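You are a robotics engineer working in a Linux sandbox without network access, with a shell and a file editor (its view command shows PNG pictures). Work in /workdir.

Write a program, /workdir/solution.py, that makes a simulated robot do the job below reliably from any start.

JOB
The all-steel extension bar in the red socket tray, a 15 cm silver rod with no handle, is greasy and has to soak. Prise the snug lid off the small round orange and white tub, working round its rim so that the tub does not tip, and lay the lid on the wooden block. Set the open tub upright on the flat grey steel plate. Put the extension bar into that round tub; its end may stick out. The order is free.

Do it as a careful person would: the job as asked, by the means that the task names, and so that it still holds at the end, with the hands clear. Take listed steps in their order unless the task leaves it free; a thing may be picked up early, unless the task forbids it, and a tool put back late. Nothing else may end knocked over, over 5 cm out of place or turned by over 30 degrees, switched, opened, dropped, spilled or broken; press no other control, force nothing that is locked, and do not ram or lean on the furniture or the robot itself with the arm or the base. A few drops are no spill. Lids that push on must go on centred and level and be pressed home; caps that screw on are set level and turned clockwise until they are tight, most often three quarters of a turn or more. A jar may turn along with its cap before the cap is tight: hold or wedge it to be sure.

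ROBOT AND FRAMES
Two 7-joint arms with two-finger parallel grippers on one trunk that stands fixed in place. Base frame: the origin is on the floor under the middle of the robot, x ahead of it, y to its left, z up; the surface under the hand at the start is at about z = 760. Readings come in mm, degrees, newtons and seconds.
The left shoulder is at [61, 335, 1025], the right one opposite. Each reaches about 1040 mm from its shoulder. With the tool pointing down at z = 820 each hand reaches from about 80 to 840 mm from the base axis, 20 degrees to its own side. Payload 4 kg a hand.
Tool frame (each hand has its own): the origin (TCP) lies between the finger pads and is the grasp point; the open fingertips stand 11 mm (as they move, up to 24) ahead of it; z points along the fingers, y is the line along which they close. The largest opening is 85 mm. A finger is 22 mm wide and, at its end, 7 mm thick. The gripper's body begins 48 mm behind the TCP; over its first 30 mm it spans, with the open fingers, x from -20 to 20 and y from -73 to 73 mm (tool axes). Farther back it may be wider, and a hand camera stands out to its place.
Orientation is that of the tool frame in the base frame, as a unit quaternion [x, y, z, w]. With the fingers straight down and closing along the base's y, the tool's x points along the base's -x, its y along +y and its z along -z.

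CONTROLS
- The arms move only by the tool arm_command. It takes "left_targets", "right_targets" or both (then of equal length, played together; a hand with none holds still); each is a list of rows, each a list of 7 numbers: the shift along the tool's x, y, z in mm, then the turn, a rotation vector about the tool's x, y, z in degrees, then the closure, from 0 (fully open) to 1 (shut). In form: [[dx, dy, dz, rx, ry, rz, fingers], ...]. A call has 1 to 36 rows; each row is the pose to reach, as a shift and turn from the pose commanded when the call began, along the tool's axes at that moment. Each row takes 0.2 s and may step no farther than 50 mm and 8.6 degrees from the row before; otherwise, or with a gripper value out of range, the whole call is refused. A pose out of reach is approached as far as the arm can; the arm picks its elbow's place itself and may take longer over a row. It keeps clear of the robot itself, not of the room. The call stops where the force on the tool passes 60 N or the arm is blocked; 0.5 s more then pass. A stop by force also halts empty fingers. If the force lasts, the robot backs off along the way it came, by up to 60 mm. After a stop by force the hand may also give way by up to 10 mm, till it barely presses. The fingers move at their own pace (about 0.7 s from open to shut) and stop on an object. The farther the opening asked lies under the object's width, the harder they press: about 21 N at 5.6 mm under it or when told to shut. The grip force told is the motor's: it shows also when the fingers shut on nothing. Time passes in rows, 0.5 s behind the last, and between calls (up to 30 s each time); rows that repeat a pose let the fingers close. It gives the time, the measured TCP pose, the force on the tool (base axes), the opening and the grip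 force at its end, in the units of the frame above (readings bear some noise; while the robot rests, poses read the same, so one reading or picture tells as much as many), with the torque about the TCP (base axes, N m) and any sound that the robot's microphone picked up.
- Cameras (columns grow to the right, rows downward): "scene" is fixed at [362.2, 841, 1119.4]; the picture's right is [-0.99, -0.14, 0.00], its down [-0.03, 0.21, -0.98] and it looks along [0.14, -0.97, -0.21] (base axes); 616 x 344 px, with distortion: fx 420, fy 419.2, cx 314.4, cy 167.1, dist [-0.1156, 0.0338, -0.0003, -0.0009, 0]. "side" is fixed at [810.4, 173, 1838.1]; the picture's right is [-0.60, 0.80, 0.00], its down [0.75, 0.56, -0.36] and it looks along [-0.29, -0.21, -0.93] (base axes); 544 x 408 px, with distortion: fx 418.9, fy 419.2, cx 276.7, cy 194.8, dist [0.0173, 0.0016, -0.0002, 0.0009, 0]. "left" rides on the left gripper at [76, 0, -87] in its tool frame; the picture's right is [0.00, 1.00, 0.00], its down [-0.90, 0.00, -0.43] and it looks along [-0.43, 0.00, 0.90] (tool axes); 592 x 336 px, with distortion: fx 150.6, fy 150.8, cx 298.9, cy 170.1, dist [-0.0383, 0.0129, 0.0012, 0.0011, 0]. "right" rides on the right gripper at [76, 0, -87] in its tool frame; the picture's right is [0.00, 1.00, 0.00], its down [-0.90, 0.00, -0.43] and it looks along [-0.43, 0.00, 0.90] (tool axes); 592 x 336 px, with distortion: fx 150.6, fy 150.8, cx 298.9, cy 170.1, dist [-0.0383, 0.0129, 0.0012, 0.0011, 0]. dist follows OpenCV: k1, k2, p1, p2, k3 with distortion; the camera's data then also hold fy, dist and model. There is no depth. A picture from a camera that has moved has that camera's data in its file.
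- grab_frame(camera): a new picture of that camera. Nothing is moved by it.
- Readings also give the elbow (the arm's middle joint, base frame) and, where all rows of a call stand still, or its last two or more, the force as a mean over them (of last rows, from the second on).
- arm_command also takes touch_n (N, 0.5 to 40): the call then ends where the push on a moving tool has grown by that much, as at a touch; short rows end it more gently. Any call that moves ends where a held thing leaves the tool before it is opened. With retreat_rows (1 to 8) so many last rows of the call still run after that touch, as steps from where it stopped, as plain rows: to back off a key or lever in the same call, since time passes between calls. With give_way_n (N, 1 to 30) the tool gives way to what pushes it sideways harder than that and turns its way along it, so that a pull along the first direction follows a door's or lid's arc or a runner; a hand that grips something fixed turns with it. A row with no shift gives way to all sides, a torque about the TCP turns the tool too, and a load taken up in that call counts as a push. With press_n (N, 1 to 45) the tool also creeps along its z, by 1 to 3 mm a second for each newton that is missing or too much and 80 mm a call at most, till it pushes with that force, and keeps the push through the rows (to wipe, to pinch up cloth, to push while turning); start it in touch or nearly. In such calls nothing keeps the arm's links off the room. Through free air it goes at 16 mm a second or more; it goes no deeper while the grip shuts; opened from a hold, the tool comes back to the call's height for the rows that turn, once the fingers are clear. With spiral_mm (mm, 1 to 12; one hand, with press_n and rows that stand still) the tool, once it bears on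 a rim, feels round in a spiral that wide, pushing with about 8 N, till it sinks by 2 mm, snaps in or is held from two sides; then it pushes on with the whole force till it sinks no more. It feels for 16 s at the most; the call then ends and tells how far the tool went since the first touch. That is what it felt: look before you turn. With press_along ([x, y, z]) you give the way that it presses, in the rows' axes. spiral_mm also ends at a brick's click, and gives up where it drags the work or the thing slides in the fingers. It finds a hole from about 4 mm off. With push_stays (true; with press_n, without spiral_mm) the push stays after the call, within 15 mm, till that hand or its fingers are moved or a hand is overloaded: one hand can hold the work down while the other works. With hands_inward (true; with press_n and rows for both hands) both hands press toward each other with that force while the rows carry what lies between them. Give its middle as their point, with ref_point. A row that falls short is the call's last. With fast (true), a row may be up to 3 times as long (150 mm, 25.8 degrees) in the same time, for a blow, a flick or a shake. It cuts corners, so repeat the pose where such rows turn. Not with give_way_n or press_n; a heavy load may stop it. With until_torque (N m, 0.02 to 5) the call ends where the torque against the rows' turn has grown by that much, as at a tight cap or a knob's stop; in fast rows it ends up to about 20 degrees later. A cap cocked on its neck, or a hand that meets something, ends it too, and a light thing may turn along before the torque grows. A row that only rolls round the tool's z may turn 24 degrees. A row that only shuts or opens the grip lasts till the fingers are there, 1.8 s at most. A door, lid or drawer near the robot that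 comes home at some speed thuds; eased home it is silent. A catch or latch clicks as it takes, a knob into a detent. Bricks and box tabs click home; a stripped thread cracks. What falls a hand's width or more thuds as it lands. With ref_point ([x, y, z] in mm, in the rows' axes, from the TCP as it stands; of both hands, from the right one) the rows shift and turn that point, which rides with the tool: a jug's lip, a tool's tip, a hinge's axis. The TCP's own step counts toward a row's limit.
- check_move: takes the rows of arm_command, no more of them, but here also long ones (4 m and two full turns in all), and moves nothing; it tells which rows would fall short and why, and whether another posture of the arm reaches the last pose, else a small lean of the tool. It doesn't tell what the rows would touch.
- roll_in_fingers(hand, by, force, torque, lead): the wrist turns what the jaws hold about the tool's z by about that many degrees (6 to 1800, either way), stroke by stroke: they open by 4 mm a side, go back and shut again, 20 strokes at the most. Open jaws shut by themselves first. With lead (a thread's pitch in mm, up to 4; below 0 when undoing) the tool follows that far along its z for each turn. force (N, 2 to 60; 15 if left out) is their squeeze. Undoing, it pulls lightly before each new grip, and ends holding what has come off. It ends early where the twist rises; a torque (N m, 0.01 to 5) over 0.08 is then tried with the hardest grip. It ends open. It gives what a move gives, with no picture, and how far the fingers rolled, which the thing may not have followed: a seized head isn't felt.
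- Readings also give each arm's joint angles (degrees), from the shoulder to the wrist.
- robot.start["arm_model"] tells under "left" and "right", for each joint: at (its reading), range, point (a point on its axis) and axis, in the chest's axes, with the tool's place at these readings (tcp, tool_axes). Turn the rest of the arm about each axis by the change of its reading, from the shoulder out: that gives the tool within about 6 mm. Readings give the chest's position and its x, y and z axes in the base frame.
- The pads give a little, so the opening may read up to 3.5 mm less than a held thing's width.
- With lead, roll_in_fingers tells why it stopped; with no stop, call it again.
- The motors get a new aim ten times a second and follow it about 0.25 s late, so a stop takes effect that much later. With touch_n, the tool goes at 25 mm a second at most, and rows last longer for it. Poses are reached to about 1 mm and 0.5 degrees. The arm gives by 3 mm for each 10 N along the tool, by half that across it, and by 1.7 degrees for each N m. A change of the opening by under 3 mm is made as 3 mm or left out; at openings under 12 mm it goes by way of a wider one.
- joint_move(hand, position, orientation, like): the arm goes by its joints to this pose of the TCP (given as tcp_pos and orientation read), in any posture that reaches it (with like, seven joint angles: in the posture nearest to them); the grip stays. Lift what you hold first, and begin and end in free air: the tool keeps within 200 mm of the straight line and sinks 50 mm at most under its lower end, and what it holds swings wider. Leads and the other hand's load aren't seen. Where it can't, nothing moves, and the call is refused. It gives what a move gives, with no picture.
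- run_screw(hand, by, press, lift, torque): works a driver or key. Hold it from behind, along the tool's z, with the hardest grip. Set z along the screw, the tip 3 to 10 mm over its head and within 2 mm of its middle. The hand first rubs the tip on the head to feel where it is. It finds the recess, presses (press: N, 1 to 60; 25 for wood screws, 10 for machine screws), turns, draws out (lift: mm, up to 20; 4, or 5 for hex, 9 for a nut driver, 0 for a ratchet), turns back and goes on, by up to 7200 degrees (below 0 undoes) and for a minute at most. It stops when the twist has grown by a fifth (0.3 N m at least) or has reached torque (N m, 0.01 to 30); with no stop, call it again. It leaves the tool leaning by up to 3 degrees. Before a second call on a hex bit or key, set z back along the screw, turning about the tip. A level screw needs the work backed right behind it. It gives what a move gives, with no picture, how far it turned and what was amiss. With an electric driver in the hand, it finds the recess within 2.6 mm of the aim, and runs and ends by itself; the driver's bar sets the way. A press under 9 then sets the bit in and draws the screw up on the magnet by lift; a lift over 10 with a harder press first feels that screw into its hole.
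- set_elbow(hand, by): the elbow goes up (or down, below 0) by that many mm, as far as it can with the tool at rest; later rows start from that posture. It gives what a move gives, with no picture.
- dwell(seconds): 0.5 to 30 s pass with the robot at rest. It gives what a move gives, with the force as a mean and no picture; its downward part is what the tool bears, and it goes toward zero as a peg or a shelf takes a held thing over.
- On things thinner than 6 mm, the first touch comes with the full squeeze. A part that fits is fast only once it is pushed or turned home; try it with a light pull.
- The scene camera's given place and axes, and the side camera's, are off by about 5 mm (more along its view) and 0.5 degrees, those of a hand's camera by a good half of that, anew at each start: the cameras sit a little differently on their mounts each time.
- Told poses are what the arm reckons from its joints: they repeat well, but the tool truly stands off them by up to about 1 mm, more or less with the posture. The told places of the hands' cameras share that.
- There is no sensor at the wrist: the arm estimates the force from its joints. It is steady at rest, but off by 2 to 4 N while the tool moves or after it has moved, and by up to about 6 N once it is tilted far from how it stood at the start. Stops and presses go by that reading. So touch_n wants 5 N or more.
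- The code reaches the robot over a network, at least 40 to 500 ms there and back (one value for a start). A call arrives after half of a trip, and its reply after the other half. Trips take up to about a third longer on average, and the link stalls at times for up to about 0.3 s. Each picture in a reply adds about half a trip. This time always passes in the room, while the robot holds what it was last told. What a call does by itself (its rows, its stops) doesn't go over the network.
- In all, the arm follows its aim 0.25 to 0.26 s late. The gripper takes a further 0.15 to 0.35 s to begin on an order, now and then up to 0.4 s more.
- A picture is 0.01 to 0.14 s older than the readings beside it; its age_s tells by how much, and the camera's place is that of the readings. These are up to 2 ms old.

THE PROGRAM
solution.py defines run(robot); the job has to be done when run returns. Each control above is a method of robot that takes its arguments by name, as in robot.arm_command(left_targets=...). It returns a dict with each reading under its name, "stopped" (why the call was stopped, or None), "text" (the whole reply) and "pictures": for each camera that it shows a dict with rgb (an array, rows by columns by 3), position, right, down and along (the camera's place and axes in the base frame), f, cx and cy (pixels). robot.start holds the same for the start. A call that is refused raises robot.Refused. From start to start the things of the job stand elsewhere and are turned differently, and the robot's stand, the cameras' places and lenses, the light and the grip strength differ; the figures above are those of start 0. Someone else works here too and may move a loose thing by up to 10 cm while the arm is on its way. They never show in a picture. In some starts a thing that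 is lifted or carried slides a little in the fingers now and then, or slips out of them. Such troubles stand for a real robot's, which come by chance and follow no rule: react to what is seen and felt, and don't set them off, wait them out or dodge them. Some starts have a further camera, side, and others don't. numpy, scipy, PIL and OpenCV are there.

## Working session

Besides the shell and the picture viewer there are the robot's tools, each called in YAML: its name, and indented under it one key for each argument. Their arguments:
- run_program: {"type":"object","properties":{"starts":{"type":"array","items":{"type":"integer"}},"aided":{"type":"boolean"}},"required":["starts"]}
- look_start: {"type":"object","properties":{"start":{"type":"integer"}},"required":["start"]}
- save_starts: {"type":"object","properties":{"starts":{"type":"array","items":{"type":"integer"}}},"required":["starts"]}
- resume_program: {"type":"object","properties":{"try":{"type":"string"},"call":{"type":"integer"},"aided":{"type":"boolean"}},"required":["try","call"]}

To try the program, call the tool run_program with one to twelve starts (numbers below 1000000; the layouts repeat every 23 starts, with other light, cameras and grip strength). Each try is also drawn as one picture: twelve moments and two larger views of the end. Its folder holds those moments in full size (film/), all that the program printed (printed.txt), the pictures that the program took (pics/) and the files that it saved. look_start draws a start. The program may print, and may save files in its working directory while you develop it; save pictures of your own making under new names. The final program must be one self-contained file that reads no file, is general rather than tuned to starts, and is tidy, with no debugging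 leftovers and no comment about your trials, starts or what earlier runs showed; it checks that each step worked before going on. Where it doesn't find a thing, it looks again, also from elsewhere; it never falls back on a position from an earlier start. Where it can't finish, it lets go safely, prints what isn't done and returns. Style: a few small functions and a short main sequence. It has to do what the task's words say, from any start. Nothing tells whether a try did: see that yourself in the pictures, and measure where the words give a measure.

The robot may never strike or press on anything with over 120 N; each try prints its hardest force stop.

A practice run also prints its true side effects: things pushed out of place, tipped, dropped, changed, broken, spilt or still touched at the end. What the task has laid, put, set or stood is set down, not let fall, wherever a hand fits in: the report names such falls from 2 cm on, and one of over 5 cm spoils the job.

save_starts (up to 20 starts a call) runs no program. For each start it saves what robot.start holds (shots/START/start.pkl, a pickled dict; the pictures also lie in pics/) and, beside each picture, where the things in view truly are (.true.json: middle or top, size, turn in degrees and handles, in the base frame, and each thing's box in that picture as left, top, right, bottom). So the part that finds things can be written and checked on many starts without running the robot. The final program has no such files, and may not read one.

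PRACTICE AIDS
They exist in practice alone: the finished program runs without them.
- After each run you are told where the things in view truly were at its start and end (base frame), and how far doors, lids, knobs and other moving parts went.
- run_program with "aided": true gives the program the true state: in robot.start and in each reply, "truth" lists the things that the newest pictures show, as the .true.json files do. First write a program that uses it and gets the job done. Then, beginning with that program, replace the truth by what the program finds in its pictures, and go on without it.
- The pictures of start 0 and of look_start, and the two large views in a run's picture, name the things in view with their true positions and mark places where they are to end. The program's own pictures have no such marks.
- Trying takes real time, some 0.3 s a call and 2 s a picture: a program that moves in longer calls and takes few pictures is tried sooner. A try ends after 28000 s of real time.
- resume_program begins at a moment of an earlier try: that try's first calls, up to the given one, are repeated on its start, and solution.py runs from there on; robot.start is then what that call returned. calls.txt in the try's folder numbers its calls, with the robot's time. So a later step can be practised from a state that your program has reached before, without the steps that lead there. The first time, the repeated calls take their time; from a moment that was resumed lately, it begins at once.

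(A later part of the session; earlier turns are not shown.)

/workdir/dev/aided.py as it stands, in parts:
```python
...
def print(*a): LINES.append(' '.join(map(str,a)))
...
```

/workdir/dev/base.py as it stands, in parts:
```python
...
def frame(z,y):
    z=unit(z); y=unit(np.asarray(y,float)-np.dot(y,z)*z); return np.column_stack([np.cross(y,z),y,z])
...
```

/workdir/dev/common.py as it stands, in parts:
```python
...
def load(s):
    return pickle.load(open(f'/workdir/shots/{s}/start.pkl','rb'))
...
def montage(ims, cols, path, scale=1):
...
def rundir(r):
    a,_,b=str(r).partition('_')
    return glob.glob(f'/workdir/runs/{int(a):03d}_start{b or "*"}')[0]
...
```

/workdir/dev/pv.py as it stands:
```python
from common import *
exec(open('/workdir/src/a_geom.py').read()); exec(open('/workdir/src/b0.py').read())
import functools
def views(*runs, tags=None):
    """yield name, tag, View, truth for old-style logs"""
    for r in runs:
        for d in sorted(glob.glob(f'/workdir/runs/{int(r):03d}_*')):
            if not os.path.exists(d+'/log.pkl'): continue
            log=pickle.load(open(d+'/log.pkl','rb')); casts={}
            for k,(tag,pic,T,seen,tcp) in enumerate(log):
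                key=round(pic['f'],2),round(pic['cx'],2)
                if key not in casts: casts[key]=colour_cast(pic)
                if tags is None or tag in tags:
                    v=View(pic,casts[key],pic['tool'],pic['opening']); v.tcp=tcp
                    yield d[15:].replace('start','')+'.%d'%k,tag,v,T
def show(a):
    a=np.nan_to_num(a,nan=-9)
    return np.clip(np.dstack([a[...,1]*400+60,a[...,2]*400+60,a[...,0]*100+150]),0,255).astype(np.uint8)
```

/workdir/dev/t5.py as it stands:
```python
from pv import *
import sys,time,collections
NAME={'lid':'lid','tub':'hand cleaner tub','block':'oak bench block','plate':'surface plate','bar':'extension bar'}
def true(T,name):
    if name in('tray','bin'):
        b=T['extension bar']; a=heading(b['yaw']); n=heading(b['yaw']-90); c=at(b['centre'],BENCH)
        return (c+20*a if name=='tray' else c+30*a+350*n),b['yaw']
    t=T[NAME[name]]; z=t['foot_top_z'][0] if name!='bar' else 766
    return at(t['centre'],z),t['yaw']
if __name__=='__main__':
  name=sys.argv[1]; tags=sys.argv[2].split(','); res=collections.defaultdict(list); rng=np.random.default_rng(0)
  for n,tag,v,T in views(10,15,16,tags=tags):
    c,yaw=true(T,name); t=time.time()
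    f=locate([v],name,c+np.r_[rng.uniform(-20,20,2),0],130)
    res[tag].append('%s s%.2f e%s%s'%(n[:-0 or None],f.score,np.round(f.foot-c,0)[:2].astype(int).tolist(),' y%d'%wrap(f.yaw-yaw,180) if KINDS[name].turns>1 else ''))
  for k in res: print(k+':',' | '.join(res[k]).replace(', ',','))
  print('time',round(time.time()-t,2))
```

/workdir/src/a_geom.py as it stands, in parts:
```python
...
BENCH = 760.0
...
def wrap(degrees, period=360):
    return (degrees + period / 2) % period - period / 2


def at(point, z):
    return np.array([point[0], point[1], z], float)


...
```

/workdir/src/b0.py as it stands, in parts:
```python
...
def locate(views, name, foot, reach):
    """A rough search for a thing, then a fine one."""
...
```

```bash
cd /workdir/dev && cat > t6.py <<'EOF'
from t5 import *
G=collections.defaultdict(list)
for n,tag,v,T in views(10,15,16,tags=['survey']): G[n.split('.')[0]].append((v,T))
for n,g in G.items():
    T=g[-1][1]; vs=[v for v,_ in g]; out=[]; t=time.time()
    for name in ('lid','block','plate','tray','bin','bar'):
        c,yaw=true(T,name)
        f=locate(vs,name,np.array([600,20,BENCH]),560) if name!='bar' else locate(vs,name,at(tray.foot,766),220)
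        if name=='tray': tray=f
        out.append('%s %.2f%s%s'%(name,f.score,np.round(f.foot-c,0)[:2].astype(int).tolist(),'y%d'%wrap(f.yaw-yaw,180) if KINDS[name].turns>1 else ''))
    print(n,len(vs),' '.join(out).replace(', ',','),'%.0fs'%(time.time()-t))
EOF
python t6.py
```

```text
10_0 2 lid 0.23[95,18] block 0.91[-1,-3]y0 plate 0.58[-5,4]y2 tray 0.81[0,6]y0 bin 0.17[-515,-423]y-10 bar 0.73[3,-5]y0 6s
15_1 2 lid 0.20[96,8] block 0.91[-1,-4]y0 plate 0.36[31,92]y10 tray 0.80[-2,0]y0 bin 0.23[-169,78]y-71 bar 0.78[0,-9]y0 5s
15_10 2 lid 0.32[262,-471] block 0.91[-3,-5]y1 plate 0.64[-4,-8]y0 tray 0.82[-2,3]y0 bin 0.26[-512,464]y-85 bar 0.74[1,-7]y0 5s
15_2 2 lid 0.28[644,-319] block 0.56[37,27]y83 plate 0.29[587,-149]y-56 tray 0.74[-6,6]y0 bin 0.63[-5,1]y1 bar 0.82[1,1]y0 4s
15_3 1 lid 0.35[3,75] block 0.77[-2,-4]y1 plate 0.38[273,256]y80 tray 0.69[-6,3]y0 bin 0.10[-127,549]y84 bar 0.61[-4,-3]y0 2s
15_5 2 lid 0.20[32,149] block 0.92[-1,-2]y0 plate 0.53[1,5]y-1 tray 0.77[1,4]y0 bin 0.24[-161,128]y-71 bar 0.56[81,-6]y0 4s
15_7 2 lid 0.20[284,-10] block 0.84[-1,-4]y0 plate 0.77[-2,-4]y0 tray 0.75[-2,10]y0 bin 0.23[-169,71]y-70 bar 0.54[75,6]y-2 5s
16_24 2 lid 0.24[330,-557] block 0.90[-3,2]y0 plate 0.35[30,95]y6 tray 0.82[-2,6]y0 bin 0.18[-177,74]y-69 bar 0.76[0,-3]y0 6s
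16_30 2 lid 0.20[-8,94] block 0.89[-2,0]y0 plate 0.65[-10,-5]y0 tray 0.80[-3,1]y0 bin 0.17[-169,74]y-70 bar 0.71[1,-9]y0 4s
16_47 2 lid 0.20[96,29] block 0.88[0,1]y0 plate 0.32[32,97]y7 tray 0.78[0,4]y0 bin 0.23[-172,76]y-70 bar 0.69[5,-6]y0 4s
16_53 2 lid 0.21[372,-659] block 0.90[-2,-4]y0 plate 0.73[-5,-6]y-1 tray 0.80[-1,1]y0 bin 0.22[-175,71]y-70 bar 0.70[3,-8]y0 5s
16_70 2 lid 0.29[346,-516] block 0.89[-5,3]y0 plate 0.34[29,97]y6 tray 0.79[-5,8]y0 bin 0.23[-166,75]y-71 bar 0.80[-2,-1]y0 4s
16_76 2 lid 0.29[268,-523] block 0.86[-1,-3]y0 plate 0.74[-4,-5]y0 tray 0.80[0,3]y0 bin 0.19[-178,41]y-51 bar 0.77[4,-8]y0 5s
```

```bash
cd /workdir && mkdir -p old && cp -r src old/src1 && cat > src/a_geom.py <<'EOF'
"""Prise the lid off the tub, lay it on the block, set the tub on the plate, put the bar in the tub."""
from collections import namedtuple
from itertools import product

import cv2
import numpy as np
from scipy.spatial.transform import Rotation

# Lengths are in mm, angles in degrees, places in the base frame.
BENCH = 760.0
TUB_RADIUS, TUB_HEIGHT, PASTE_RADIUS, PASTE_DEPTH = 55.0, 89.0, 50.0, 36.0
LID_RADIUS, LID_HEIGHT, LID_SEAT, LABEL_RADIUS = 59.0, 10.0, 83.0, 41.0
BAR_LENGTH, BAR_WIDTH, TRAY_FLOOR = 150.0, 12.5, 4.0
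BLOCK, PLATE, TRAY, BIN = (160, 80, 60), (150, 100, 34), (480, 240, 48), (500, 340, 160)
WIDEST, AJAR, HALF_FINGER, PITCH = 85.3, 30.0, 11.0, 18.0
CAMERA = np.array([76.0, 0.0, -87.0])
UP = np.array([0.0, 0.0, 1.0])

Thing = namedtuple("Thing", "score foot yaw")


class Setback(Exception):
    """A step did not go as it should."""


def require(condition, complaint):
    if not condition:
        raise Setback(complaint)


# ---------------------------------------------------------------- geometry

def heading(degrees):
    a = np.radians(degrees)
    return np.stack([np.cos(a), np.sin(a), np.zeros_like(a)], -1)


def bearing(vector):
    return np.degrees(np.arctan2(vector[1], vector[0]))


def wrap(degrees, period=360):
    return (degrees + period / 2) % period - period / 2


def at(point, z):
    return np.array([point[0], point[1], z], float)


def apart(a, b):
    return np.hypot(a[0] - b[0], a[1] - b[1])


def ramp(value, low, high):
    return np.clip((value - low) / (high - low), 0, 1)


def turn(vector):
    return Rotation.from_rotvec(vector, degrees=True).as_matrix()


def upright(camera_side, lean=0.0):
    """Tool axes for fingers down, the camera on the given side, the fingers swung that way by lean."""
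    x = heading(camera_side)
    return np.column_stack([x, np.cross(-UP, x), -UP]) @ turn([0, lean, 0])


def sideways(side):
    """Tool axes for a hand that comes from the given side, one finger above the other."""
    return upright(side - 90) @ turn([PITCH - 90, 0, 0])


def fingertip(opening):
    """How far the fingertips stand ahead of the TCP."""
    return np.sqrt(57.15 ** 2 - (opening / 2 - 5.7) ** 2) - 32.7


def hand_balls(opening):
    """The hand and wrist as balls: x, y, z in the tool frame, and radius."""
    return [(0, 0, -110, 45), (0, 0, -170, 48), (0, 0, -240, 50), (0, 0, -310, 70),
            (*CAMERA, 26), (65, 0, -160, 40), (-50, 0, -110, 28)] + [
        (0, side * y, z, radius) for side in (-1, 1)
        for y, z, radius in ((44 + opening / 10, -62, 22), (opening / 2 + 12, -18, 16), (opening / 2 + 3, 14, 10))]
EOF
cat > src/b0.py <<'EOF'


# ---------------------------------------------------------------- pictures

class View:
    """A hand camera's picture as log brightness, redness and yellowness, with the fingers blanked out."""

    def __init__(self, picture, hand):
        self.lens, self.tool, self.hand = picture, hand.axes, hand
        self.axes = np.column_stack([picture["right"], picture["down"], picture["along"]])
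        red, green, blue = (np.log(picture["rgb"] + 12.0) - hand.cast).transpose(2, 0, 1)
        self.image = np.dstack([green, red - green, green - blue]).astype(np.float32)
        gap, tip = hand.opening / 2, fingertip(hand.opening) + 2
        finger = [(x, y, z) for x in (-13, 14) for y, z in (
            (gap - 2, tip), (gap + 11, tip), (50 + gap * 0.7, -38), (70, -75), (gap - 2, -50))]
        for part in (finger, np.multiply(finger, (1, -1, 1)), list(product((-30, 24), (-45, 45), (-42, -75)))):
            self.blank(hand.pos + np.array(part) @ self.tool.T)

    @property
    def pos(self):
        return self.lens["position"] + self.tool @ self.hand.mount

    def project(self, points):
        local = (points - self.pos) @ self.axes
        x, y = np.moveaxis(local[..., :2] / np.maximum(local[..., 2:], 1e-3), -1, 0).clip(-4, 4)
        k1, k2, p1, p2, k3 = self.lens["dist"]
        r2 = np.minimum(x * x + y * y, 6)
        gain = 1 + r2 * (k1 + r2 * (k2 + r2 * k3))
        return (self.lens["cx"] + self.lens["f"] * (x * gain + 2 * p1 * x * y + p2 * (r2 + 2 * x * x)),
                self.lens["cy"] + self.lens["fy"] * (y * gain + p1 * (r2 + 2 * y * y) + 2 * p2 * x * y))

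    def blank(self, corners):
        outline = cv2.convexHull(np.int32(np.column_stack(self.project(corners))))
        cv2.fillConvexPoly(self.image, outline, (np.nan,) * 3)

    def sample(self, points):
        """The three channels at a table of points; nan where a point is out of sight."""
        u, v = np.float32(self.project(points))
        return cv2.remap(self.image, u, v, cv2.INTER_LINEAR, borderValue=(np.nan,) * 3).transpose(2, 0, 1)


def colour_cast(picture):
    logs = np.log(picture["rgb"].reshape(-1, 3) + 12.0)
    return np.median(logs[logs.min(1) >= np.median(logs.min(1))], axis=0)


def grid(count, cell):
    steps = np.arange(-count, count + 1) * cell
    return np.stack([*np.meshgrid(steps, steps), np.zeros((len(steps),) * 2)], -1)


def from_circle(points, radius):
    return np.hypot(points[..., 0], points[..., 1]) - radius


def from_box(points, size):
    return np.max(abs(points[..., :2]) - np.array(size[:2]) / 2, axis=-1)


def sunk(points, eye, depth):
    """Where the lines of sight through the points are at that depth under them."""
    return points + (points - eye) * depth / eye[2]


def from_solid(points, eye, size):
    return np.min([from_box(sunk(points, eye, depth), size) for depth in np.linspace(0, size[2], 9)], axis=0)


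# A pattern tells, for points on a thing's top plane, the shade to expect there and where it counts.

def lid_pattern(points, eye, cell):
    r = from_circle(points, 0)
    return ramp(r - LABEL_RADIUS, -cell, cell) * ramp(r - LID_RADIUS, cell, -cell), r < LID_RADIUS + 7


def tub_pattern(points, eye, cell):
    gap = np.maximum(from_circle(points, TUB_RADIUS - 2), from_circle(sunk(points, eye, PASTE_DEPTH), PASTE_RADIUS))
    return ramp(gap, cell, -cell), gap < 14


def plate_pattern(points, eye, cell):
    gap = from_solid(points, eye, PLATE)
    return 0.7 * ramp(gap, -cell, cell) + ramp(from_circle(points, 0), 42, 22), gap < 16


def bar_pattern(points, eye, cell):
    return (ramp(from_box(points, (BAR_LENGTH, BAR_WIDTH)), cell, -cell),
            from_box(points, (BAR_LENGTH + 50, BAR_WIDTH + 16)) < 0)


def box_pattern(size):
    def pattern(points, eye, cell):
        gap = from_solid(points, eye, size)
        return ramp(gap, cell, -cell), gap < size[1] / 8 + 10
    return pattern


def orange(light, red, yellow):
    return np.clip(np.minimum(2 * yellow, red + yellow), -0.1, 0.6)


def wooden(light, red, yellow):
    return np.clip(yellow - 2 * np.maximum(red - 0.3 - 0.1 * yellow, 0), -0.05, 0.25) * 2


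def rusty(light, red, yellow):
    return np.clip(red, 0, 0.2) * 4


def steely(light, red, yellow):
    return ramp(red, 0.45, 0.1) * ramp(light, -1.5, -1.0) / 2


def reddish(light, red, yellow):
    return np.clip(red - yellow, 0.15, 0.4) * 2


def bluish(light, red, yellow):
    return np.clip(-red - yellow, 0, 0.15) * 4


# floors: the heights over the bench on which the thing may stand; enough: the fit that counts as found.
Kind = namedtuple("Kind", "pattern shade size floors cell turns enough")
KINDS = {
    "lid": Kind(lid_pattern, orange, (118, 118, LID_HEIGHT), (LID_SEAT, BLOCK[2], 0), 4, 1, 0.55),
    "tub": Kind(tub_pattern, orange, (110, 110, TUB_HEIGHT), (0, PLATE[2]), 5, 1, 0.55),
    "bar": Kind(bar_pattern, steely, (BAR_LENGTH, BAR_WIDTH, 8), (TRAY_FLOOR,), 3, 30, 0.6),
    "block": Kind(box_pattern(BLOCK), wooden, BLOCK, (0,), 6, 12, 0.55),
    "plate": Kind(plate_pattern, rusty, PLATE, (0,), 6, 12, 0.45),
    "tray": Kind(box_pattern(TRAY), reddish, TRAY, (0,), 12, 18, 0.5),
    "bin": Kind(box_pattern(BIN), bluish, BIN, (0,), 14, 18, 0.4)}


def correlate(shade, model, window):
    """How well the model fits the shade at each place, and what share of its window is in sight there."""
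    seen, shade, window = np.float32(np.isfinite(shade)), np.nan_to_num(shade), window / window.sum()
    share, s, ss, m, mm, sm = (
        cv2.matchTemplate(np.float32(image), np.float32(window * model ** power), cv2.TM_CCORR)
        for image, power in ((seen, 0), (shade, 0), (shade ** 2, 0), (seen, 1), (seen, 2), (shade, 1)))
    n = np.maximum(share, 1e-3)
    return (sm - s * m / n) / np.sqrt((abs(ss - s * s / n) + 0.004 * n) * (abs(mm - m * m / n) + 0.002)), share


def scan(views, kind, foot, reach, yaw, cell):
    """Where, within reach of a place, a thing turned by yaw fits the views best."""
    top, axes = foot + UP * kind.size[2], turn(UP * yaw)
    span, rim = int(reach // cell), int((0.65 * kind.size[0] + kind.size[2] * (kind.turns > 1)) // cell)
    fits, weights, places = 0, 0, grid(span, cell)
    for view in views:
        shade = kind.shade(*view.sample(top + grid(span + rim, cell) @ axes.T))
        fit, share = correlate(shade, *kind.pattern(grid(rim, cell), (view.pos - top) @ axes, cell))
        fits, weights = fits + fit * ramp(share, 0.25, 0.8), weights + ramp(share, 0.25, 0.8)
    score = np.where(from_circle(places, reach) <= 0, fits / np.maximum(weights, 0.5 + weights / 2), -1)
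    near = from_circle(places - places.reshape(-1, 3)[score.argmax()], 3 * cell) < 0
    peak = np.maximum(score - score.max() + 0.01, 0) * near
    return Thing(score.max(), foot + axes @ np.tensordot(peak, places, 2) / peak.sum(), yaw)


def best(things):
    return max(things, key=lambda thing: thing.score)


def locate(views, name, around, reach=130, floors=None):
    """A rough search for a thing, then finer ones."""
    kind = KINDS[name]
    step = 180 / kind.turns
    found = best(scan(views, kind, at(around, BENCH + floor), reach, step * k, kind.cell)
                 for floor in floors or kind.floors for k in range(kind.turns))
    for shrink in (2, 4):
        yaws = found.yaw + step / shrink ** 2 * np.arange(-2, 3) if kind.turns > 1 else [0]
        found = best([scan(views, kind, found.foot, 10 * kind.cell / shrink, yaw, kind.cell / shrink) for yaw in yaws])
    return found
EOF
cat > src/c_hand.py <<'EOF'


# ---------------------------------------------------------------- the hands

class Hand:
    """One arm with its gripper and camera, moved by poses (place, axes) in the base frame."""

    def __init__(self, robot, name, things):
        self.robot, self.name, self.things, self.reply = robot, name, things, robot.start
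        self.side = 1 if name == "left" else -1
        self.shoulder = np.array([61.0, 335.0 * self.side, 1025.0])
        model = robot.start["arm_model"][name]
        self.roll_sense = np.sign(np.dot(model["axis"][6], model["tool_axes"][2]))
        self.cast, self.mount = colour_cast(robot.start["pictures"][name]), np.zeros(3)
        self.asked, self.load, self.source = self.opening, [], None

    pos = property(lambda self: np.array(self.reply[self.name + "_tcp_pos"]))
    axes = property(lambda self: Rotation.from_quat(self.reply[self.name + "_orientation"]).as_matrix())
    opening = property(lambda self: self.reply[self.name + "_opening"])
    holding = property(lambda self: self.asked == 0 and self.opening > 2.5)

    def rows(self, poses, step, swing):
        """Steps through the poses; a pose may add the opening to reach there."""
        rows, here, axes, opening = [], self.pos, self.axes, self.asked
        for there, goal, *wanted in poses:
            spin = Rotation.from_matrix(axes.T @ goal).as_rotvec(degrees=True)
            count = int(max(np.linalg.norm(there - here) / step, np.linalg.norm(spin) / swing)) + 1
            wanted = wanted[0] if wanted else opening
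            rows += [(here + (there - here) * share, axes @ turn(spin * share), opening + (wanted - opening) * share)
                     for share in np.arange(1, count + 1) / count]
            here, axes, opening = there, goal, wanted
        return rows

    def targets(self, rows):
        origin, base, last, targets = self.pos, self.axes, np.zeros(3), []
        for pos, axes, opening in rows:
            spin = Rotation.from_matrix(base.T @ axes).as_rotvec(degrees=True)
            around = spin * (1 - 360 / max(np.linalg.norm(spin), 1e-6))
            last = min(spin, around, key=lambda vector: np.linalg.norm(vector - last))
            targets.append(np.r_[base.T @ (pos - origin), last, np.clip(1 - opening / WIDEST, 0, 1)].tolist())
        return {self.name + "_targets": targets}

    def stretch(self, pos, axes):
        """The distance from the shoulder to the wrist."""
        return np.linalg.norm(pos - 310 * axes[:, 2] - self.shoulder)

    def reaches(self, poses):
        rows = self.rows(poses, 300, 31)
        return (len(rows) <= 36 and all(240 < self.stretch(pos, axes) < 740 for pos, axes, _ in rows)
                and "short" not in self.robot.check_move(**self.targets(rows))["text"])

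    def clearance(self, pos, axes, ignore=()):
        """The smallest gap between the hand with its load and the bench or the things on it."""
        balls = np.array(hand_balls(self.asked) + self.load)
        centres = pos + balls[:, :3] @ axes.T
        gaps = [centres[:, 2] - BENCH]
        for name in self.things.keys() - {"bar", *ignore}:
            thing, size = self.things[name], KINDS[name].size
            local = (centres - thing.foot) @ turn(UP * thing.yaw)
            beside = from_circle(local, size[0] / 2) if KINDS[name].turns == 1 else from_box(local, size)
            gaps.append(np.hypot(np.maximum(beside, 0), np.maximum(local[:, 2] - size[2], 0)))
        return np.min(np.array(gaps) - balls[:, 3])

    def follow(self, poses, step=35, swing=7.5, strict=True, **options):
        """Move through the poses and tell whether the move ran to its end; if strict, it has to."""
        rows = self.rows(poses, step, swing)
        for part in np.array_split(np.arange(len(rows)), len(rows) // (21 if step > 20 else 36) + 1):
            self.reply = self.robot.arm_command(**self.targets([rows[i] for i in part]), **options)
            self.asked = rows[part[-1]][2]
            if self.reply["stopped"] or np.linalg.norm(self.pos - rows[part[-1]][0]) > 8:
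                require(not strict, f"the {self.name} hand was stopped ({self.reply['stopped'] or 'out of reach'})")
                return False
        return True

    def go(self, pos, step=35, **options):
        return self.follow([(pos, self.axes)], step, **options)

    def grip(self, opening):
        self.asked = opening
        self.reply = self.robot.arm_command(**{self.name + "_targets": [[0] * 6 + [1 - opening / WIDEST]]})

    def take(self, load):
        """Shut the fingers on a thing, given as balls in the tool frame."""
        self.grip(0)
        self.load, self.source = load, (self.pos, self.axes)

    def route(self, pos, axes, then=()):
        """The lowest clear way to a pose from which the poses in then are in reach; None if there is none."""
        x, y, z, w = Rotation.from_matrix(self.axes.T @ axes).as_quat()
        roll = wrap(2 * np.degrees(np.arctan2(z, w)))
        tilt = Rotation.from_matrix(axes @ turn([0, 0, -roll]) @ self.axes.T).as_rotvec(degrees=True)
        wrist = self.reply[self.name + "_joint angles"][6]
        for way in sorted((roll, roll - np.copysign(360, roll)),
                          key=lambda way: abs(way) + 2 * abs(wrist + self.roll_sense * way)):
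            for rise in range(0, 301, 20):
                height = min(self.pos[2], pos[2]) + rise
                start, end = at(self.pos, max(self.pos[2], height)), at(pos, max(pos[2], height))
                poses = [(start + (end - start) * s, turn(tilt * s) @ self.axes @ turn([0, 0, way * s]))
                         for s in np.linspace(0, 1, 25)]
                if all(self.clearance(*pose) > (15 if self.load else 30) for pose in poses):
                    poses = poses[::4 if abs(way) > 120 else 12] + [(pos, axes)]
                    if self.reaches(poses + list(then)):
                        return poses
                    break
        return None

    def travel(self, options, what):
        """Go to the first option in reach, each (place, axes, poses to follow, label), and return its label."""
        options = list(options)
        for fresh in (False, True):
            for pos, axes, then, label in options:
                poses = self.route(pos, axes, then)
                if poses:
                    self.follow(poses, 25 if self.load else 35)
                    return label
            require(not fresh and not self.load, f"the {self.name} hand cannot reach {what}")
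            self.park()

    def slanted(self, camera_side, lean, target):
        """Tool axes for fingers down but swung away from the shoulder, for a longer reach."""
        return turn(heading(bearing(target - self.shoulder) - 90) * lean) @ upright(camera_side)

    def look(self):
        return View(self.robot.grab_frame(camera=self.name)["pictures"][self.name], self)

    def look_at(self, target, distance, sides=(180, 135, 225, 90, 270), aside=0):
        """A picture of a place from above, the camera on one of the given sides of the hand."""
        poses = (self.slanted(side, lean, target) for lean in (0, 12, 24, 36) for side in sides)
        self.travel(((target - axes @ (CAMERA + [0, aside, distance]), axes, (), None) for axes in poses),
                    "a place to look from")
        return self.look()

    def park(self):
        """Rise and go aside, into the posture of the start."""
        home = np.array([380.0, 330.0 * self.side, BENCH + 360])
        if np.linalg.norm(self.pos - home) > 10:
            inward = (home - self.pos) * [0.25, 0.25, 0]
            self.follow([(at(self.pos, max(self.pos[2], BENCH + 150)), self.axes),
                         (at(self.pos + inward, max(self.pos[2], BENCH + 290)), self.axes)], strict=False)
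            self.reply = self.robot.joint_move(
                hand=self.name, position=home.tolist(), like=self.robot.start[self.name + "_joint angles"],
                orientation=Rotation.from_matrix(upright(180 + 20 * self.side)).as_quat().tolist())

    def let_go(self):
        """Set down what is held where it came from, and draw the hand back."""
        if self.holding and self.source:
            pos, axes = self.source
            self.follow(self.route(pos + UP * 30, axes) or [(self.pos, self.axes)], 20, strict=False)
            self.go(at(self.pos, pos[2]), 5, strict=False, touch_n=12)
            self.grip(AJAR)
        self.load, self.source = [], None
        if self.clearance(self.pos, self.axes) < 30:
            self.go(self.pos - self.axes[:, 2] * 50, 10, strict=False)
EOF
cat > src/d_job.py <<'EOF'


# ---------------------------------------------------------------- finding things

OUTLOOKS = ((330, 200, 30), (420, 120, 5), (480, 330, 20))


def overview(hands, outlook):
    """Pictures of the bench from both hands, held high."""
    x, y, lean = outlook
    for hand in hands:
        if not hand.load:
            axes = upright(180, -lean)
            hand.travel([(np.array([x, y * hand.side, BENCH + 470]) - axes @ CAMERA, axes, (), None)], "an outlook")
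    return [hand.look() for hand in hands]


def note(things, name, thing):
    """Keep a find if it fits well enough, and tell whether it does."""
    if thing.score >= KINDS[name].enough:
        things[name] = thing
    return thing.score >= KINDS[name].enough


def search(views, name, things):
    if name == "bar" and "tray" in things:
        return locate(views, name, things["tray"].foot, TRAY[0] / 2)
    return locate(views, name, (1000 if name == "bin" else 600, 0), 600)


def survey(hands):
    """Find what stands on the bench, from more outlooks if need be."""
    things, views = hands[0].things, [View(hand.robot.start["pictures"][hand.name], hand) for hand in hands]
    wanted = ("lid", "block", "plate", "tray", "bin")
    for outlook in OUTLOOKS:
        views += overview(hands, outlook)
        if all([name in things or note(things, name, search(views, name, things)) for name in wanted]):
            break
    if "lid" in things:
        things["tub"] = things["lid"]._replace(foot=at(things["lid"].foot, BENCH))
    things["bar"] = search(views, "bar", things)


def seek(hand, hands, name, distance=230):
    """A close look at a thing; if it is not where it was, a search of the bench."""
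    things = hand.things
    guess = things.get(name)
    for outlook in (*OUTLOOKS, None):
        for _ in range(3 if guess else 0):
            view = hand.look_at(guess.foot + UP * KINDS[name].size[2], distance)
            found = locate([view], name, guess.foot)
            if note(things, name, found) and np.linalg.norm(found.foot - guess.foot) < 30:
                return found
            if found.score < KINDS[name].enough * 0.7:
                break
            guess = found
        require(outlook, f"the {name} is not to be found")
        guess = search(overview(hands, outlook), name, things)


def stayed(view, name, things, tolerance):
    """Whether a thing is still where it was; if it shows elsewhere, that is noted."""
    known = things[name]
    found = locate([view], name, known.foot, floors=[known.foot[2] - BENCH])
    turned = abs(wrap(found.yaw - known.yaw, 180))
    if found.score >= KINDS[name].enough * 0.7 and apart(found.foot, known.foot) < tolerance and turned < 8:
        return True
    note(things, name, found)
    return False


def calibrate(left, right):
    """Fix the lid's middle and both cameras' true places from views of the lid with the hands turned."""
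    things, views = left.things, []
    top = things["lid"].foot + UP * LID_HEIGHT
    for hand, plan in ((right, ((160, 0), (130, 90))), (left, ((180, 0), (240, -90), (300, 0), (0, 0)))):
        (left if hand is right else right).park()
        views += [hand.look_at(top, 170, (side, side - 20, side + 20), aside) for side, aside in plan]
    finds = [locate([view], "lid", top, floors=[things["lid"].foot[2] - BENCH]) for view in views]
    rows, values = [np.eye(8)[2:] * 0.12], [np.r_[left.mount, right.mount] * -0.12]
    for view, found in zip(views, finds):
        ray = found.foot + UP * LID_HEIGHT - view.pos
        shift = (np.eye(3) - np.outer(ray, UP) / ray[2])[:2] @ view.tool
        rows.append(np.hstack([np.eye(2), -shift * (view.hand is left), -shift * (view.hand is right)]))
        values.append(found.foot[:2])
    rows, values = np.vstack(rows), np.concatenate(values)
    answer = np.linalg.lstsq(rows, values, rcond=None)[0]
    require(min(found.score for found in finds) > 0.5 and abs(rows @ answer - values).max() < 2.5,
            "the lid did not stay put while it was measured")
    left.mount, right.mount = left.mount + answer[2:5], right.mount + answer[5:]
    things["lid"] = things["lid"]._replace(foot=at(answer, things["lid"].foot[2]))
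    things["tub"] = things["lid"]._replace(foot=at(answer, BENCH))


# ---------------------------------------------------------------- the lid

ROUND = (-70, -35, 0, 35, 70)
LID_IN_HAND = np.array([0.0, -2.0, 61.0])


def rim_pose(tub, side, around, radius, rise):
    """The pose with the lower fingertip's nearest corner at a place by the lid's lower edge."""
    axes, tip = sideways(side), tub + heading(side + around) * radius + UP * (LID_SEAT + rise)
    return tip - axes @ [HALF_FINGER * np.sign(around), -AJAR / 2, fingertip(AJAR)], axes


def free_places(left, tub, side):
    """The places round the rim where the hand has room."""
    return [around for around in ROUND if all(
        left.clearance(*pose, ignore=("lid", "tub")) > 6 and 260 < left.stretch(*pose) < 725
        for pose in (rim_pose(tub, side, around, radius, -7) for radius in (55, 75)))]


def flank(left, right, tub):
    """Bring the left hand beside the lid, and stand the right fingers behind it as a backstop."""
    left.grip(AJAR)
    room = {side: free_places(left, tub, side) for side in range(20, 200, 10)}
    sides = sorted((side for side in room if 0 in room[side] and len(room[side]) > 2),
                   key=lambda side: abs(side - 85) - 25 * len(room[side]))
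    side = left.travel(((*rim_pose(tub, side, 0, 85, -7),
                         [rim_pose(tub, side, 0, 55, -7), rim_pose(tub, side, 0, 38, 55)], side) for side in sides),
                       "the lid's edge")
    right.grip(0)
    stop, back = tub - heading(side) * (LID_RADIUS + 12) + UP * (LID_SEAT + 5), -heading(side) * 10
    poses = [(stop - axes[:, 2] * 10, axes) for axes in (right.slanted(side + 90, lean, stop) for lean in (0, 12, 24))]
    pos, axes = right.travel(((pos + back + UP * 50, axes, [(pos, axes)], (pos, axes)) for pos, axes in poses),
                             "behind the lid")
    require(stayed(right.look(), "lid", right.things, 4), "the tub has moved")
    right.follow([(pos + back, axes), (pos, axes)], 10)
    return side


def prise(left, right, tub, side):
    """Lift the lid's edge a little at place after place round the rim, till it pops."""
    def skirting(start, end):
        return [rim_pose(tub, side, around, 70, -7) for around in np.linspace(start, end, 2 + abs(end - start) // 18)]

    places = [around for around in free_places(left, tub, side) if left.reaches(skirting(0, around))]
    here, popped = 0, False
    for rise in (2, 4, 6):
        for around in places:
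            left.follow(skirting(here, around), 20)
            left.follow([rim_pose(tub, side, around, 55.5, height) for height in (-7, rise)], 3)
            popped |= "pop" in str(left.reply.get("heard"))
            left.follow([rim_pose(tub, side, around, radius, -7) for radius in (55.5, 70)], 5)
            here = around
        if popped:
            break
        places.reverse()
    left.follow(skirting(here, 0), 20)
    require(stayed(right.look(), "lid", right.things, 5), "the tub has moved")


def pinch_lid(left, right, tub, side):
    """Raise the loose lid's edge, slide the finger under it, pinch it and lift it off."""
    left.follow([rim_pose(tub, side, 0, *place) for place in ((54, -7), (54, 15), (50, 18), (38, 22))], 2.5)
    axes = left.axes
    left.follow([(left.pos - axes[:, 1] * 10, axes, 10)], 2)
    left.take([(*LID_IN_HAND + 45 * heading(around)[[0, 2, 1]], 14) for around in range(0, 360, 30)])
    require(left.holding, "the lid was missed")
    right.go(right.pos - heading(side) * 25, 10)
    right.park()
    del left.things["lid"]
    left.follow([(left.pos - heading(side) * 4 + UP * rise, axes) for rise in (3, 30)], 4)
    require(left.holding, "the lid slipped out")


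def lay_options(left, block, preferred):
    """Ways to lay the lid with the lower finger beside the block, the best first."""
    options = []
    for side in range(0, 250, 5):
        axes, along, across = sideways(side), heading(block.yaw), heading(block.yaw + 90)
        across *= np.sign(across @ heading(side))
        facing, askew = across @ heading(side), along @ heading(side)
        offset = BLOCK[1] / 2 + 5 + HALF_FINGER * abs(askew) - (LID_IN_HAND[2] - fingertip(0)) * facing
        spot = block.foot + across * offset + along * askew * offset * 0.8 + UP * (BLOCK[2] + LID_HEIGHT / 2)
        pos = spot - axes @ LID_IN_HAND
        gap = min(left.clearance(pos + shift, axes, ignore=["block"]) for shift in (-UP * 2, heading(side) * 30))
        if offset < 30 and gap > 3:
            then = [(pos + shift, axes) for shift in (-UP * 20, heading(side) * 30, -heading(side) * offset)]
            options.append((offset + abs(side - preferred) / 10 - min(gap, 15), (pos + UP * 50, axes, then, (side, spot))))
    return [option for _, option in sorted(options, key=lambda option: option[0])]


def lay_lid(left, side):
    """Lower the lid till its far edge rests on the block, let it sink flat, and push it to the middle."""
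    for _ in range(3):
        block = left.things["block"]
        side, spot = left.travel(lay_options(left, block, side), "the block")
        require(left.holding, "the lid slipped out")
        if stayed(left.look(), "block", left.things, 8):
            break
    else:
        raise Setback("the block is not where it was")
    axes, out = left.axes, heading(side)
    pos = spot - axes @ LID_IN_HAND
    left.go(pos + UP * 16, 5)
    left.load, left.source = [], None
    left.follow([(left.pos + axes[:, 1] * 8, axes, 26), (pos + axes[:, 1] * 8 - UP * 22, axes)], 2.5)
    left.things["lid"] = Thing(1, at(spot, BENCH + BLOCK[2]), 0)
    left.go(left.pos + out * 30, 8)
    left.grip(0)
    edge = spot + out * LID_RADIUS + UP * 2 - axes @ [0, -4, fingertip(0)]
    left.follow([(edge + out * gap, axes) for gap in (10, (block.foot - spot) @ out, 15)], 4)


def lid_to_block(left, right):
    """One go at the lid; true if it lies on the block."""
    hands, things = (left, right), left.things
    right.park()
    block = seek(left, hands, "block") if things.get("lid", things["bar"]).foot[2] > BENCH + BLOCK[2] else things["block"]
    lid = seek(left, hands, "lid", 200)
    if lid.foot[2] == BENCH + BLOCK[2]:
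        return from_box((lid.foot - block.foot) @ turn(UP * block.yaw), BLOCK) < -10
    require(lid.foot[2] > BENCH, "the lid lies on the bench")
    calibrate(left, right)
    seek(left, hands, "block")
    tub = things["tub"].foot
    side = flank(left, right, tub)
    prise(left, right, tub, side)
    pinch_lid(left, right, tub, side)
    lay_lid(left, side)
    return False


# ---------------------------------------------------------------- the tub

def grip_wall(left, tub, plate):
    """Take the tub by its wall from above; returns the TCP's place from the tub's foot."""
    left.grip(AJAR)
    options = []
    for side, hand_side in product(sorted(range(0, 360, 30), key=lambda side: abs(wrap(side - 200))), (90, -90)):
        hold, axes = heading(side + hand_side) * (TUB_RADIUS - 2.5) + UP * (TUB_HEIGHT - 4), upright(side)
        ends = [(foot + hold + UP * rise, axes) for foot, rise in ((tub, 0), (tub, 60), (plate, 30), (plate, 0))]
        if min(left.clearance(*pose, ignore=["tub"]) for pose in ends) > 10:
            options.append((tub + hold + UP * 45, axes, ends, hold))
    hold = left.travel(options, "the tub")
    require(stayed(left.look(), "tub", left.things, 7), "the tub has moved")
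    require(left.go(tub + hold, 8, strict=False, touch_n=10), "the fingers met the tub's rim")
    left.take([(*left.axes.T @ (heading(around) * 40 + UP * 10 - hold), 10) for around in range(0, 360, 45)])
    require(left.holding, "the tub's wall was missed")
    return hold


def tub_to_plate(left, right):
    """One go at the tub; true if it stands on the plate."""
    hands, things = (left, right), left.things
    right.park()
    tub = seek(left, hands, "tub", 180)
    if tub.foot[2] > BENCH and apart(tub.foot, things["plate"].foot) < 15:
        return True
    if tub.foot[2] == BENCH:
        seek(left, hands, "plate")
    hold = grip_wall(left, tub.foot, things["plate"].foot + UP * PLATE[2])
    del things["tub"]
    left.go(left.pos + UP * 15, 3)
    for _ in range(3):
        foot = things["plate"].foot + UP * PLATE[2]
        pos = foot + hold * [0.95, 0.95, 1]
        left.travel([(pos + UP * 22, left.axes, (), None)], "the plate")
        require(left.holding, "the tub slipped out")
        view = left.look()
        view.blank(np.array([left.pos - hold + heading(around) * (TUB_RADIUS + 4) + UP * z
                             for around in range(0, 360, 20) for z in (0, TUB_HEIGHT)]))
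        if stayed(view, "plate", things, 10):
            break
    else:
        raise Setback("the plate is not where it was")
    left.go(pos - UP, 2, strict=False, touch_n=14)
    left.grip(AJAR)
    left.load, left.source = [], None
    things["tub"] = Thing(1, foot, 0)
    left.go(left.pos + UP * 60, 10)
    return False


# ---------------------------------------------------------------- the bar

def clutter(view, bar, yaw, along):
    """How much stands where the fingers would come down beside the bar."""
    points = np.array([[(along + x, side * y, 0) for x in range(-16, 17, 2)] for side in (-1, 1) for y in range(11, 29, 2)])
    _, red, _ = view.sample(at(bar.foot, BENCH + 46) + points @ turn(UP * yaw).T)
    return np.mean(np.nan_to_num(ramp(red, 0.3, 0.15), nan=0.03))


def grip_options(right, view, bar):
    """Ways to grip the bar where nothing stands beside it, the best first."""
    options = []
    inward = bar.yaw if heading(bar.yaw) @ (right.shoulder - bar.foot) > 0 else bar.yaw + 180
    for (yaw, sense), along, lean in product(((inward, -1), (inward + 180, 1)), range(2, 63, 4), (0, 10, 20)):
        axes = upright(yaw, sense * lean)
        tip = bar.foot + heading(yaw) * along + UP * (1.5 + HALF_FINGER * np.sin(np.radians(lean)))
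        pos = tip - axes[:, 2] * fingertip(BAR_WIDTH)
        cost = 400 * clutter(view, bar, yaw, along + 0.5 * sense * -lean) + abs(along - 18) / 4 + lean / 2 + 8 * (sense > 0)
        options.append((cost, (pos + UP * 65, axes, [(pos, axes), (pos + UP * 90, axes)], (pos, yaw))))
    return [option for _, option in sorted(options, key=lambda option: option[0])]


def pick_bar(right, bar):
    """Take the bar out of the tray; returns its far end and its direction, in the tool frame."""
    right.grip(28)
    inward = bar.yaw if heading(bar.yaw) @ (right.shoulder - bar.foot) > 0 else bar.yaw + 180
    view = right.look_at(bar.foot, 220, (inward, inward + 180))
    bar = locate([view], "bar", bar.foot)
    require(note(right.things, "bar", bar), "the bar is out of sight")
    pos, yaw = right.travel(grip_options(right, view, bar), "the bar")
    require(stayed(right.look(), "bar", right.things, 8), "the bar has moved")
    require(right.go(pos, 8, strict=False, touch_n=10) or right.pos[2] < pos[2] + 4, "the fingers met something in the tray")
    middle, along = right.axes.T @ (bar.foot + UP * 8 - pos), right.axes.T @ heading(yaw)
    right.take([(*middle + along * reach, 10) for reach in range(-70, 71, 20)])
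    require(right.holding, "the bar was missed")
    right.go(pos + UP * 70, 10)
    require(right.holding, "the bar slipped out")
    return middle - along * BAR_LENGTH / 2, along


def dip_bar(right, end, along):
    """Stand the bar's end on the tub's floor, the bar leaning to the rim, and let go."""
    for _ in range(3):
        tub = right.things["tub"].foot
        if stayed(right.look_at(tub + UP * TUB_HEIGHT, 170, (135, 120, 150, 180, 90)), "tub", right.things, 5):
            break
    else:
        raise Setback("the tub is not where it was")
    options = []
    for side in (120, 135, 105, 150, 90, 165, 180, 75, 60):
        axes = upright(side, 52 + np.degrees(np.arcsin(along[2])))
        pos = tub - heading(side) * 22 + UP * 9 - axes @ end
        if right.clearance(pos + UP * 20, axes, ignore=["tub"]) > 10:
            options.append((pos + UP * 105, axes, [(pos, axes), (pos - axes[:, 2] * 70, axes)], pos))
    pos = right.travel(options, "into the tub")
    require(right.holding, "the bar slipped out")
    right.go(pos - UP * 6, 5, strict=False, touch_n=6)
    right.grip(26)
    right.load, right.source = [], None
    right.go(right.pos - right.axes[:, 2] * 70, 10)


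def bar_shows(view, tub):
    """Whether something grey stands out of the paste."""
    points = grid(20, 2)
    shade = orange(*view.sample(tub + UP * (TUB_HEIGHT - PASTE_DEPTH) + points))[from_circle(points, 42) < 0]
    return np.mean(shade < np.nanmedian(shade) / 2) > 0.02


def bar_to_tub(left, right):
    """One go at the bar; true if it is in the tub."""
    hands = (left, right)
    left.park()
    tub = seek(right, hands, "tub", 180)
    if bar_shows(right.look(), tub.foot):
        return True
    dip_bar(right, *pick_bar(right, seek(right, hands, "bar")))
    return False


# ---------------------------------------------------------------- the job

def persist(step, hands, goes=6):
    """Repeat a step till it sees its work done."""
    for _ in range(goes):
        try:
            if step(*hands):
                return True
        except (Setback, hands[0].robot.Refused) as trouble:
            print("Setback:", trouble)
            for hand in hands:
                hand.let_go()
    return False


def run(robot):
    things = {}
    hands = Hand(robot, "left", things), Hand(robot, "right", things)
    steps = [(lid_to_block, "the lid on the block"), (tub_to_plate, "the tub on the plate"), (bar_to_tub, "the bar in the tub")]
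    survey(hands)
    while steps and persist(steps[0][0], hands):
        steps.pop(0)
    for hand in hands:
        hand.park()
    print("Not done: " + ", ".join(goal for _, goal in steps) if steps else "Done.")
EOF
cat > dev/harness.py <<'EOF'


# ================= development harness
import pickle, builtins, sys, traceback
_T={}; _LOG=[]; _L=[]; _R=[None]; _last={}; _time=[0]
_N={'lid':'lid','tub':'hand cleaner tub','block':'oak bench block','plate':'surface plate','bar':'extension bar'}
def _say(s): _L.append(s)
def print(*a): _say('\n!! '+' '.join(map(str,a))); builtins.print(*a)
def _note(rep):
    for t in rep.get('truth',[]) or []:
        _T[t['name']]=t
        if t['name'] in _N.values():
            v=[int(x) for x in t['centre']]+[t['tilt']]; k=t['name']
            if k in _last and max(abs(a-b) for a,b in zip(v,_last[k]))>2: _say('{%s %d,%d,%d t%d}'%(k.split()[-1],*v)); _last[k]=v
            _last.setdefault(k,v)
class _Robot:
    def __init__(s,r): s._r=r; s.start=r.start; s.Refused=r.Refused; s.n=0; s.checks=0
    def __getattr__(s,k):
        f=getattr(s._r,k)
        def g(**kw):
            rep=f(**kw); s.n+=1
            if k=='check_move':
                s.checks+=1
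                if 'short' in rep['text']: _X.append('%d %s'%(s.n,rep['text'][:200]))
            else: _note(rep); _time[0]=rep.get('time_s',_time[0])
            if rep.get('stopped'): _say('[stop#%d %s]'%(s.n,str(rep['stopped'])[:60]))
            if rep.get('heard'): _say('[heard %s]'%rep['heard'])
            return rep
        return g
_X=[]
_vi=View.__init__
def _init(s,p,h):
    _vi(s,p,h); s.k=len(_LOG)
    _LOG.append(dict(pic=p,name=h.name,pos=h.pos,axes=h.axes,opening=h.opening,cast=h.cast,mount=h.mount.copy(),T=dict(_T),tag='/'.join(f.name for f in traceback.extract_stack()[-5:-1] if f.name not in('look','w','<listcomp>','persist','_run')),call=_R[0].n))
View.__init__=_init
_loc=locate
def locate(views,name,*a,**k):
    f=_loc(views,name,*a,**k); e=''
    t=_T.get(_N.get(name,'extension bar'))
    if t:
        c=at(t['centre'],0)
        if name=='tray': c=c+20*heading(t['yaw'])
        if name=='bin': c=c+30*heading(t['yaw'])+350*heading(t['yaw']-90)
        e='%d,%d'%tuple(np.round(f.foot-c)[:2])
    else: e='@%d,%d'%tuple(f.foot[:2])
    _say('%s%d:%.2f(%s%s)'%(name,views[-1].k,f.score,e,'^%d'%(f.foot[2]-BENCH) if name in('lid','tub') else ''))
    return f
def _wrap(n):
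    f=globals()[n]
    def w(*a,**k):
        _say('\n<%s #%d %ds>'%(n,_R[0].n,_time[0])); r=f(*a,**k)
        if n=='calibrate' and 'lid' in _T: _say('cal err %s L%s R%s'%((a[0].things['lid'].foot-_T['lid']['centre'])[:2].round(1),a[0].mount.round(1),a[1].mount.round(1)))
        if n=='flank': _say('side %d'%r)
        if n in('pinch_lid','grip_wall','pick_bar'): _say('op %.1f'%a[0].opening)
        return r
    globals()[n]=w
for _n in 'calibrate flank prise pinch_lid lay_lid tub_to_plate grip_wall bar_to_tub pick_bar dip_bar'.split(): _wrap(_n)
_run=run
def run(robot):
    _note(robot.start); r=_R[0]=_Robot(robot)
    try: _run(r)
    finally:
        _say('calls %d checks %d'%(r.n,r.checks))
        pickle.dump(_LOG,open('log2.pkl','wb')); open('lines.txt','w').write(' '.join(_L)+'\n'); open('short.txt','w').write('\n'.join(_X)+'\n')
EOF
cat > mk.sh <<'EOF'
#!/bin/bash
cd /workdir; cat src/a_geom.py src/b0.py src/c_hand.py src/d_job.py > final.py
if [ "$1" = final ]; then cp final.py solution.py; else cat final.py dev/harness.py > solution.py; fi
python -c "import solution" && wc -l final.py
EOF
chmod +x mk.sh; ./mk.sh
```

```text
789 final.py
```

run_program:
  starts: [1]
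  aided: true

```text
start 1: the program ran to its end; ended at 250 s after 160 calls; force stops 0; side effects: none; picture: runs/017_start1/film.png
truly, at the start (base frame, mm): lid middle [507.0, 168.0, 848.0], turned 62.0 degrees; oak bench block middle [706.0, 387.0, 790.0], turned 53.0 degrees; hand cleaner tub middle [507.0, 168.0, 805.0], turned 62.0 degrees; surface plate middle [329.0, -12.0, 777.0], turned -117.0 degrees; extension bar middle [750.0, -226.0, 773.0], turned 135.0 degrees; drive socket middle [627.0, -136.0, 786.0], turned 45.0 degrees; drive socket middle [623.0, -183.0, 786.0], turned 45.0 degrees; drive socket middle [619.0, -230.0, 786.0], turned 45.0 degrees; drive socket middle [691.0, -200.0, 785.0], turned 45.0 degrees; drive socket middle [687.0, -247.0, 785.0], turned 45.0 degrees; drive socket middle [682.0, -293.0, 784.0], turned 45.0 degrees; socket tray middle [735.0, -212.0, 782.0], turned 45.0 degrees
truly, at the end (base frame, mm): lid middle [706.0, 387.0, 825.0], turned 122.0 degrees; oak bench block middle [706.0, 387.0, 790.0], turned 53.0 degrees; hand cleaner tub middle [507.0, 169.0, 805.0], turned 62.0 degrees; surface plate middle [329.0, -12.0, 777.0], turned -117.0 degrees; extension bar middle [750.0, -226.0, 773.0], turned 135.0 degrees; drive socket middle [619.0, -230.0, 786.0], turned 45.0 degrees; drive socket middle [623.0, -183.0, 786.0], turned 45.0 degrees
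Setback: the tub's wall was missed
Setback: the tub's wall was missed
Setback: the tub's wall was missed
Setback: the tub's wall was missed
Setback: the tub's wall was missed
Setback: the tub's wall was missed
Not done: the tub on the plate, the bar in the tub
```

```bash
cd /workdir && head -c 2200 runs/017_start1/lines.txt; echo; cat > dev/l2.py <<'EOF'
import sys; sys.path.insert(0,'/workdir/dev')
from common import *
# l2.py cols scale crop run:idx,idx ...
cols,scale,crop=int(sys.argv[1]),float(sys.argv[2]),sys.argv[3]; ims=[]
for a in sys.argv[4:]:
    r,_,ks=a.partition(':'); log=pickle.load(open(rundir(r)+'/log2.pkl','rb'))
    for k in ks.split(','):
      for k in ([int(k)] if k.lstrip('-').isdigit() else [i for i,e in enumerate(log) if k in e['tag']]):
        e=log[k]; im=e['pic']['rgb']
        if crop!='-': c=list(map(int,crop.split(','))); im=im[c[1]:c[3],c[0]:c[2]]
        ims.append(label(cv2.resize(im,None,fx=scale,fy=scale,interpolation=cv2.INTER_CUBIC if scale>1 else cv2.INTER_AREA),f"{r}.{k} {e['tag'][-24:]}"))
montage(ims,cols,'/workdir/v/a.png')
EOF
python dev/l2.py 3 0.8 - 17:2,3,6,7,9,grip_wall | head
```

```text
lid3:0.86(-2,-5^83) block3:0.91(-2,-6) plate3:0.55(-3,-5) tray3:0.83(-3,-1) bin3:0.72(6,0) bar3:0.67(1,-9) block4:0.92(-1,2) lid5:0.92(-1,-2^83) 
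<calibrate #18 29s> lid6:0.87(-1,-3^83) lid7:0.91(-3,-3^83) lid8:0.87(-1,-2^83) lid9:0.91(1,-2^83) lid10:0.88(3,0^83) lid11:0.90(2,2^83) cal err [ 0.6 -0.1] L[-1.4  2.1 -1.7] R[-0.5  3.2 -3.7] block12:0.93(1,1) 
<flank #43 78s> lid13:0.92(1,1^83) side 80 
<prise #52 94s> [heard pop] {lid 507,169,851 t2} lid14:0.73(1,4^83) 
<pinch_lid #74 126s> {lid 507,167,861 t14} {lid 506,165,886 t21} op 9.1 
<lay_lid #81 143s> {lid 701,392,874 t20} block15:0.80(1,3) {lid 700,392,842 t19} {lid 702,390,825 t0} {lid 706,387,825 t0} lid16:0.80(1,0^60) 
<tub_to_plate #92 166s> tub17:0.87(-1,-3^34) tub18:0.89(-1,-2^34) 
<grip_wall #98 170s> tub19:0.86(-1,-9^34) 
!! Setback: the tub's wall was missed 
<tub_to_plate #108 190s> tub20:0.89(-2,-2^34) 
<grip_wall #111 191s> tub21:0.86(-1,-9^34) 
!! Setback: the tub's wall was missed 
<tub_to_plate #118 200s> tub22:0.89(-2,-2^34) 
<grip_wall #121 203s> tub23:0.86(-1,-9^34) 
!! Setback: the tub's wall was missed 
<tub_to_plate #128 212s> tub24:0.89(-2,-2^34) 
<grip_wall #131 214s> tub25:0.86(-1,-9^34) 
!! Setback: the tub's wall was missed 
<tub_to_plate #138 223s> tub26:0.89(-2,-3^34) 
<grip_wall #141 225s> tub27:0.86(-1,-9^34) 
!! Setback: the tub's wall was missed 
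<tub_to_plate #148 234s> tub28:0.89(-2,-3^34) 
<grip_wall #151 236s> tub29:0.86(-1,-9^34) 
!! Setback: the tub's wall was missed 
!! Not done: the tub on the plate, the bar in the tub calls 160 checks 36
```

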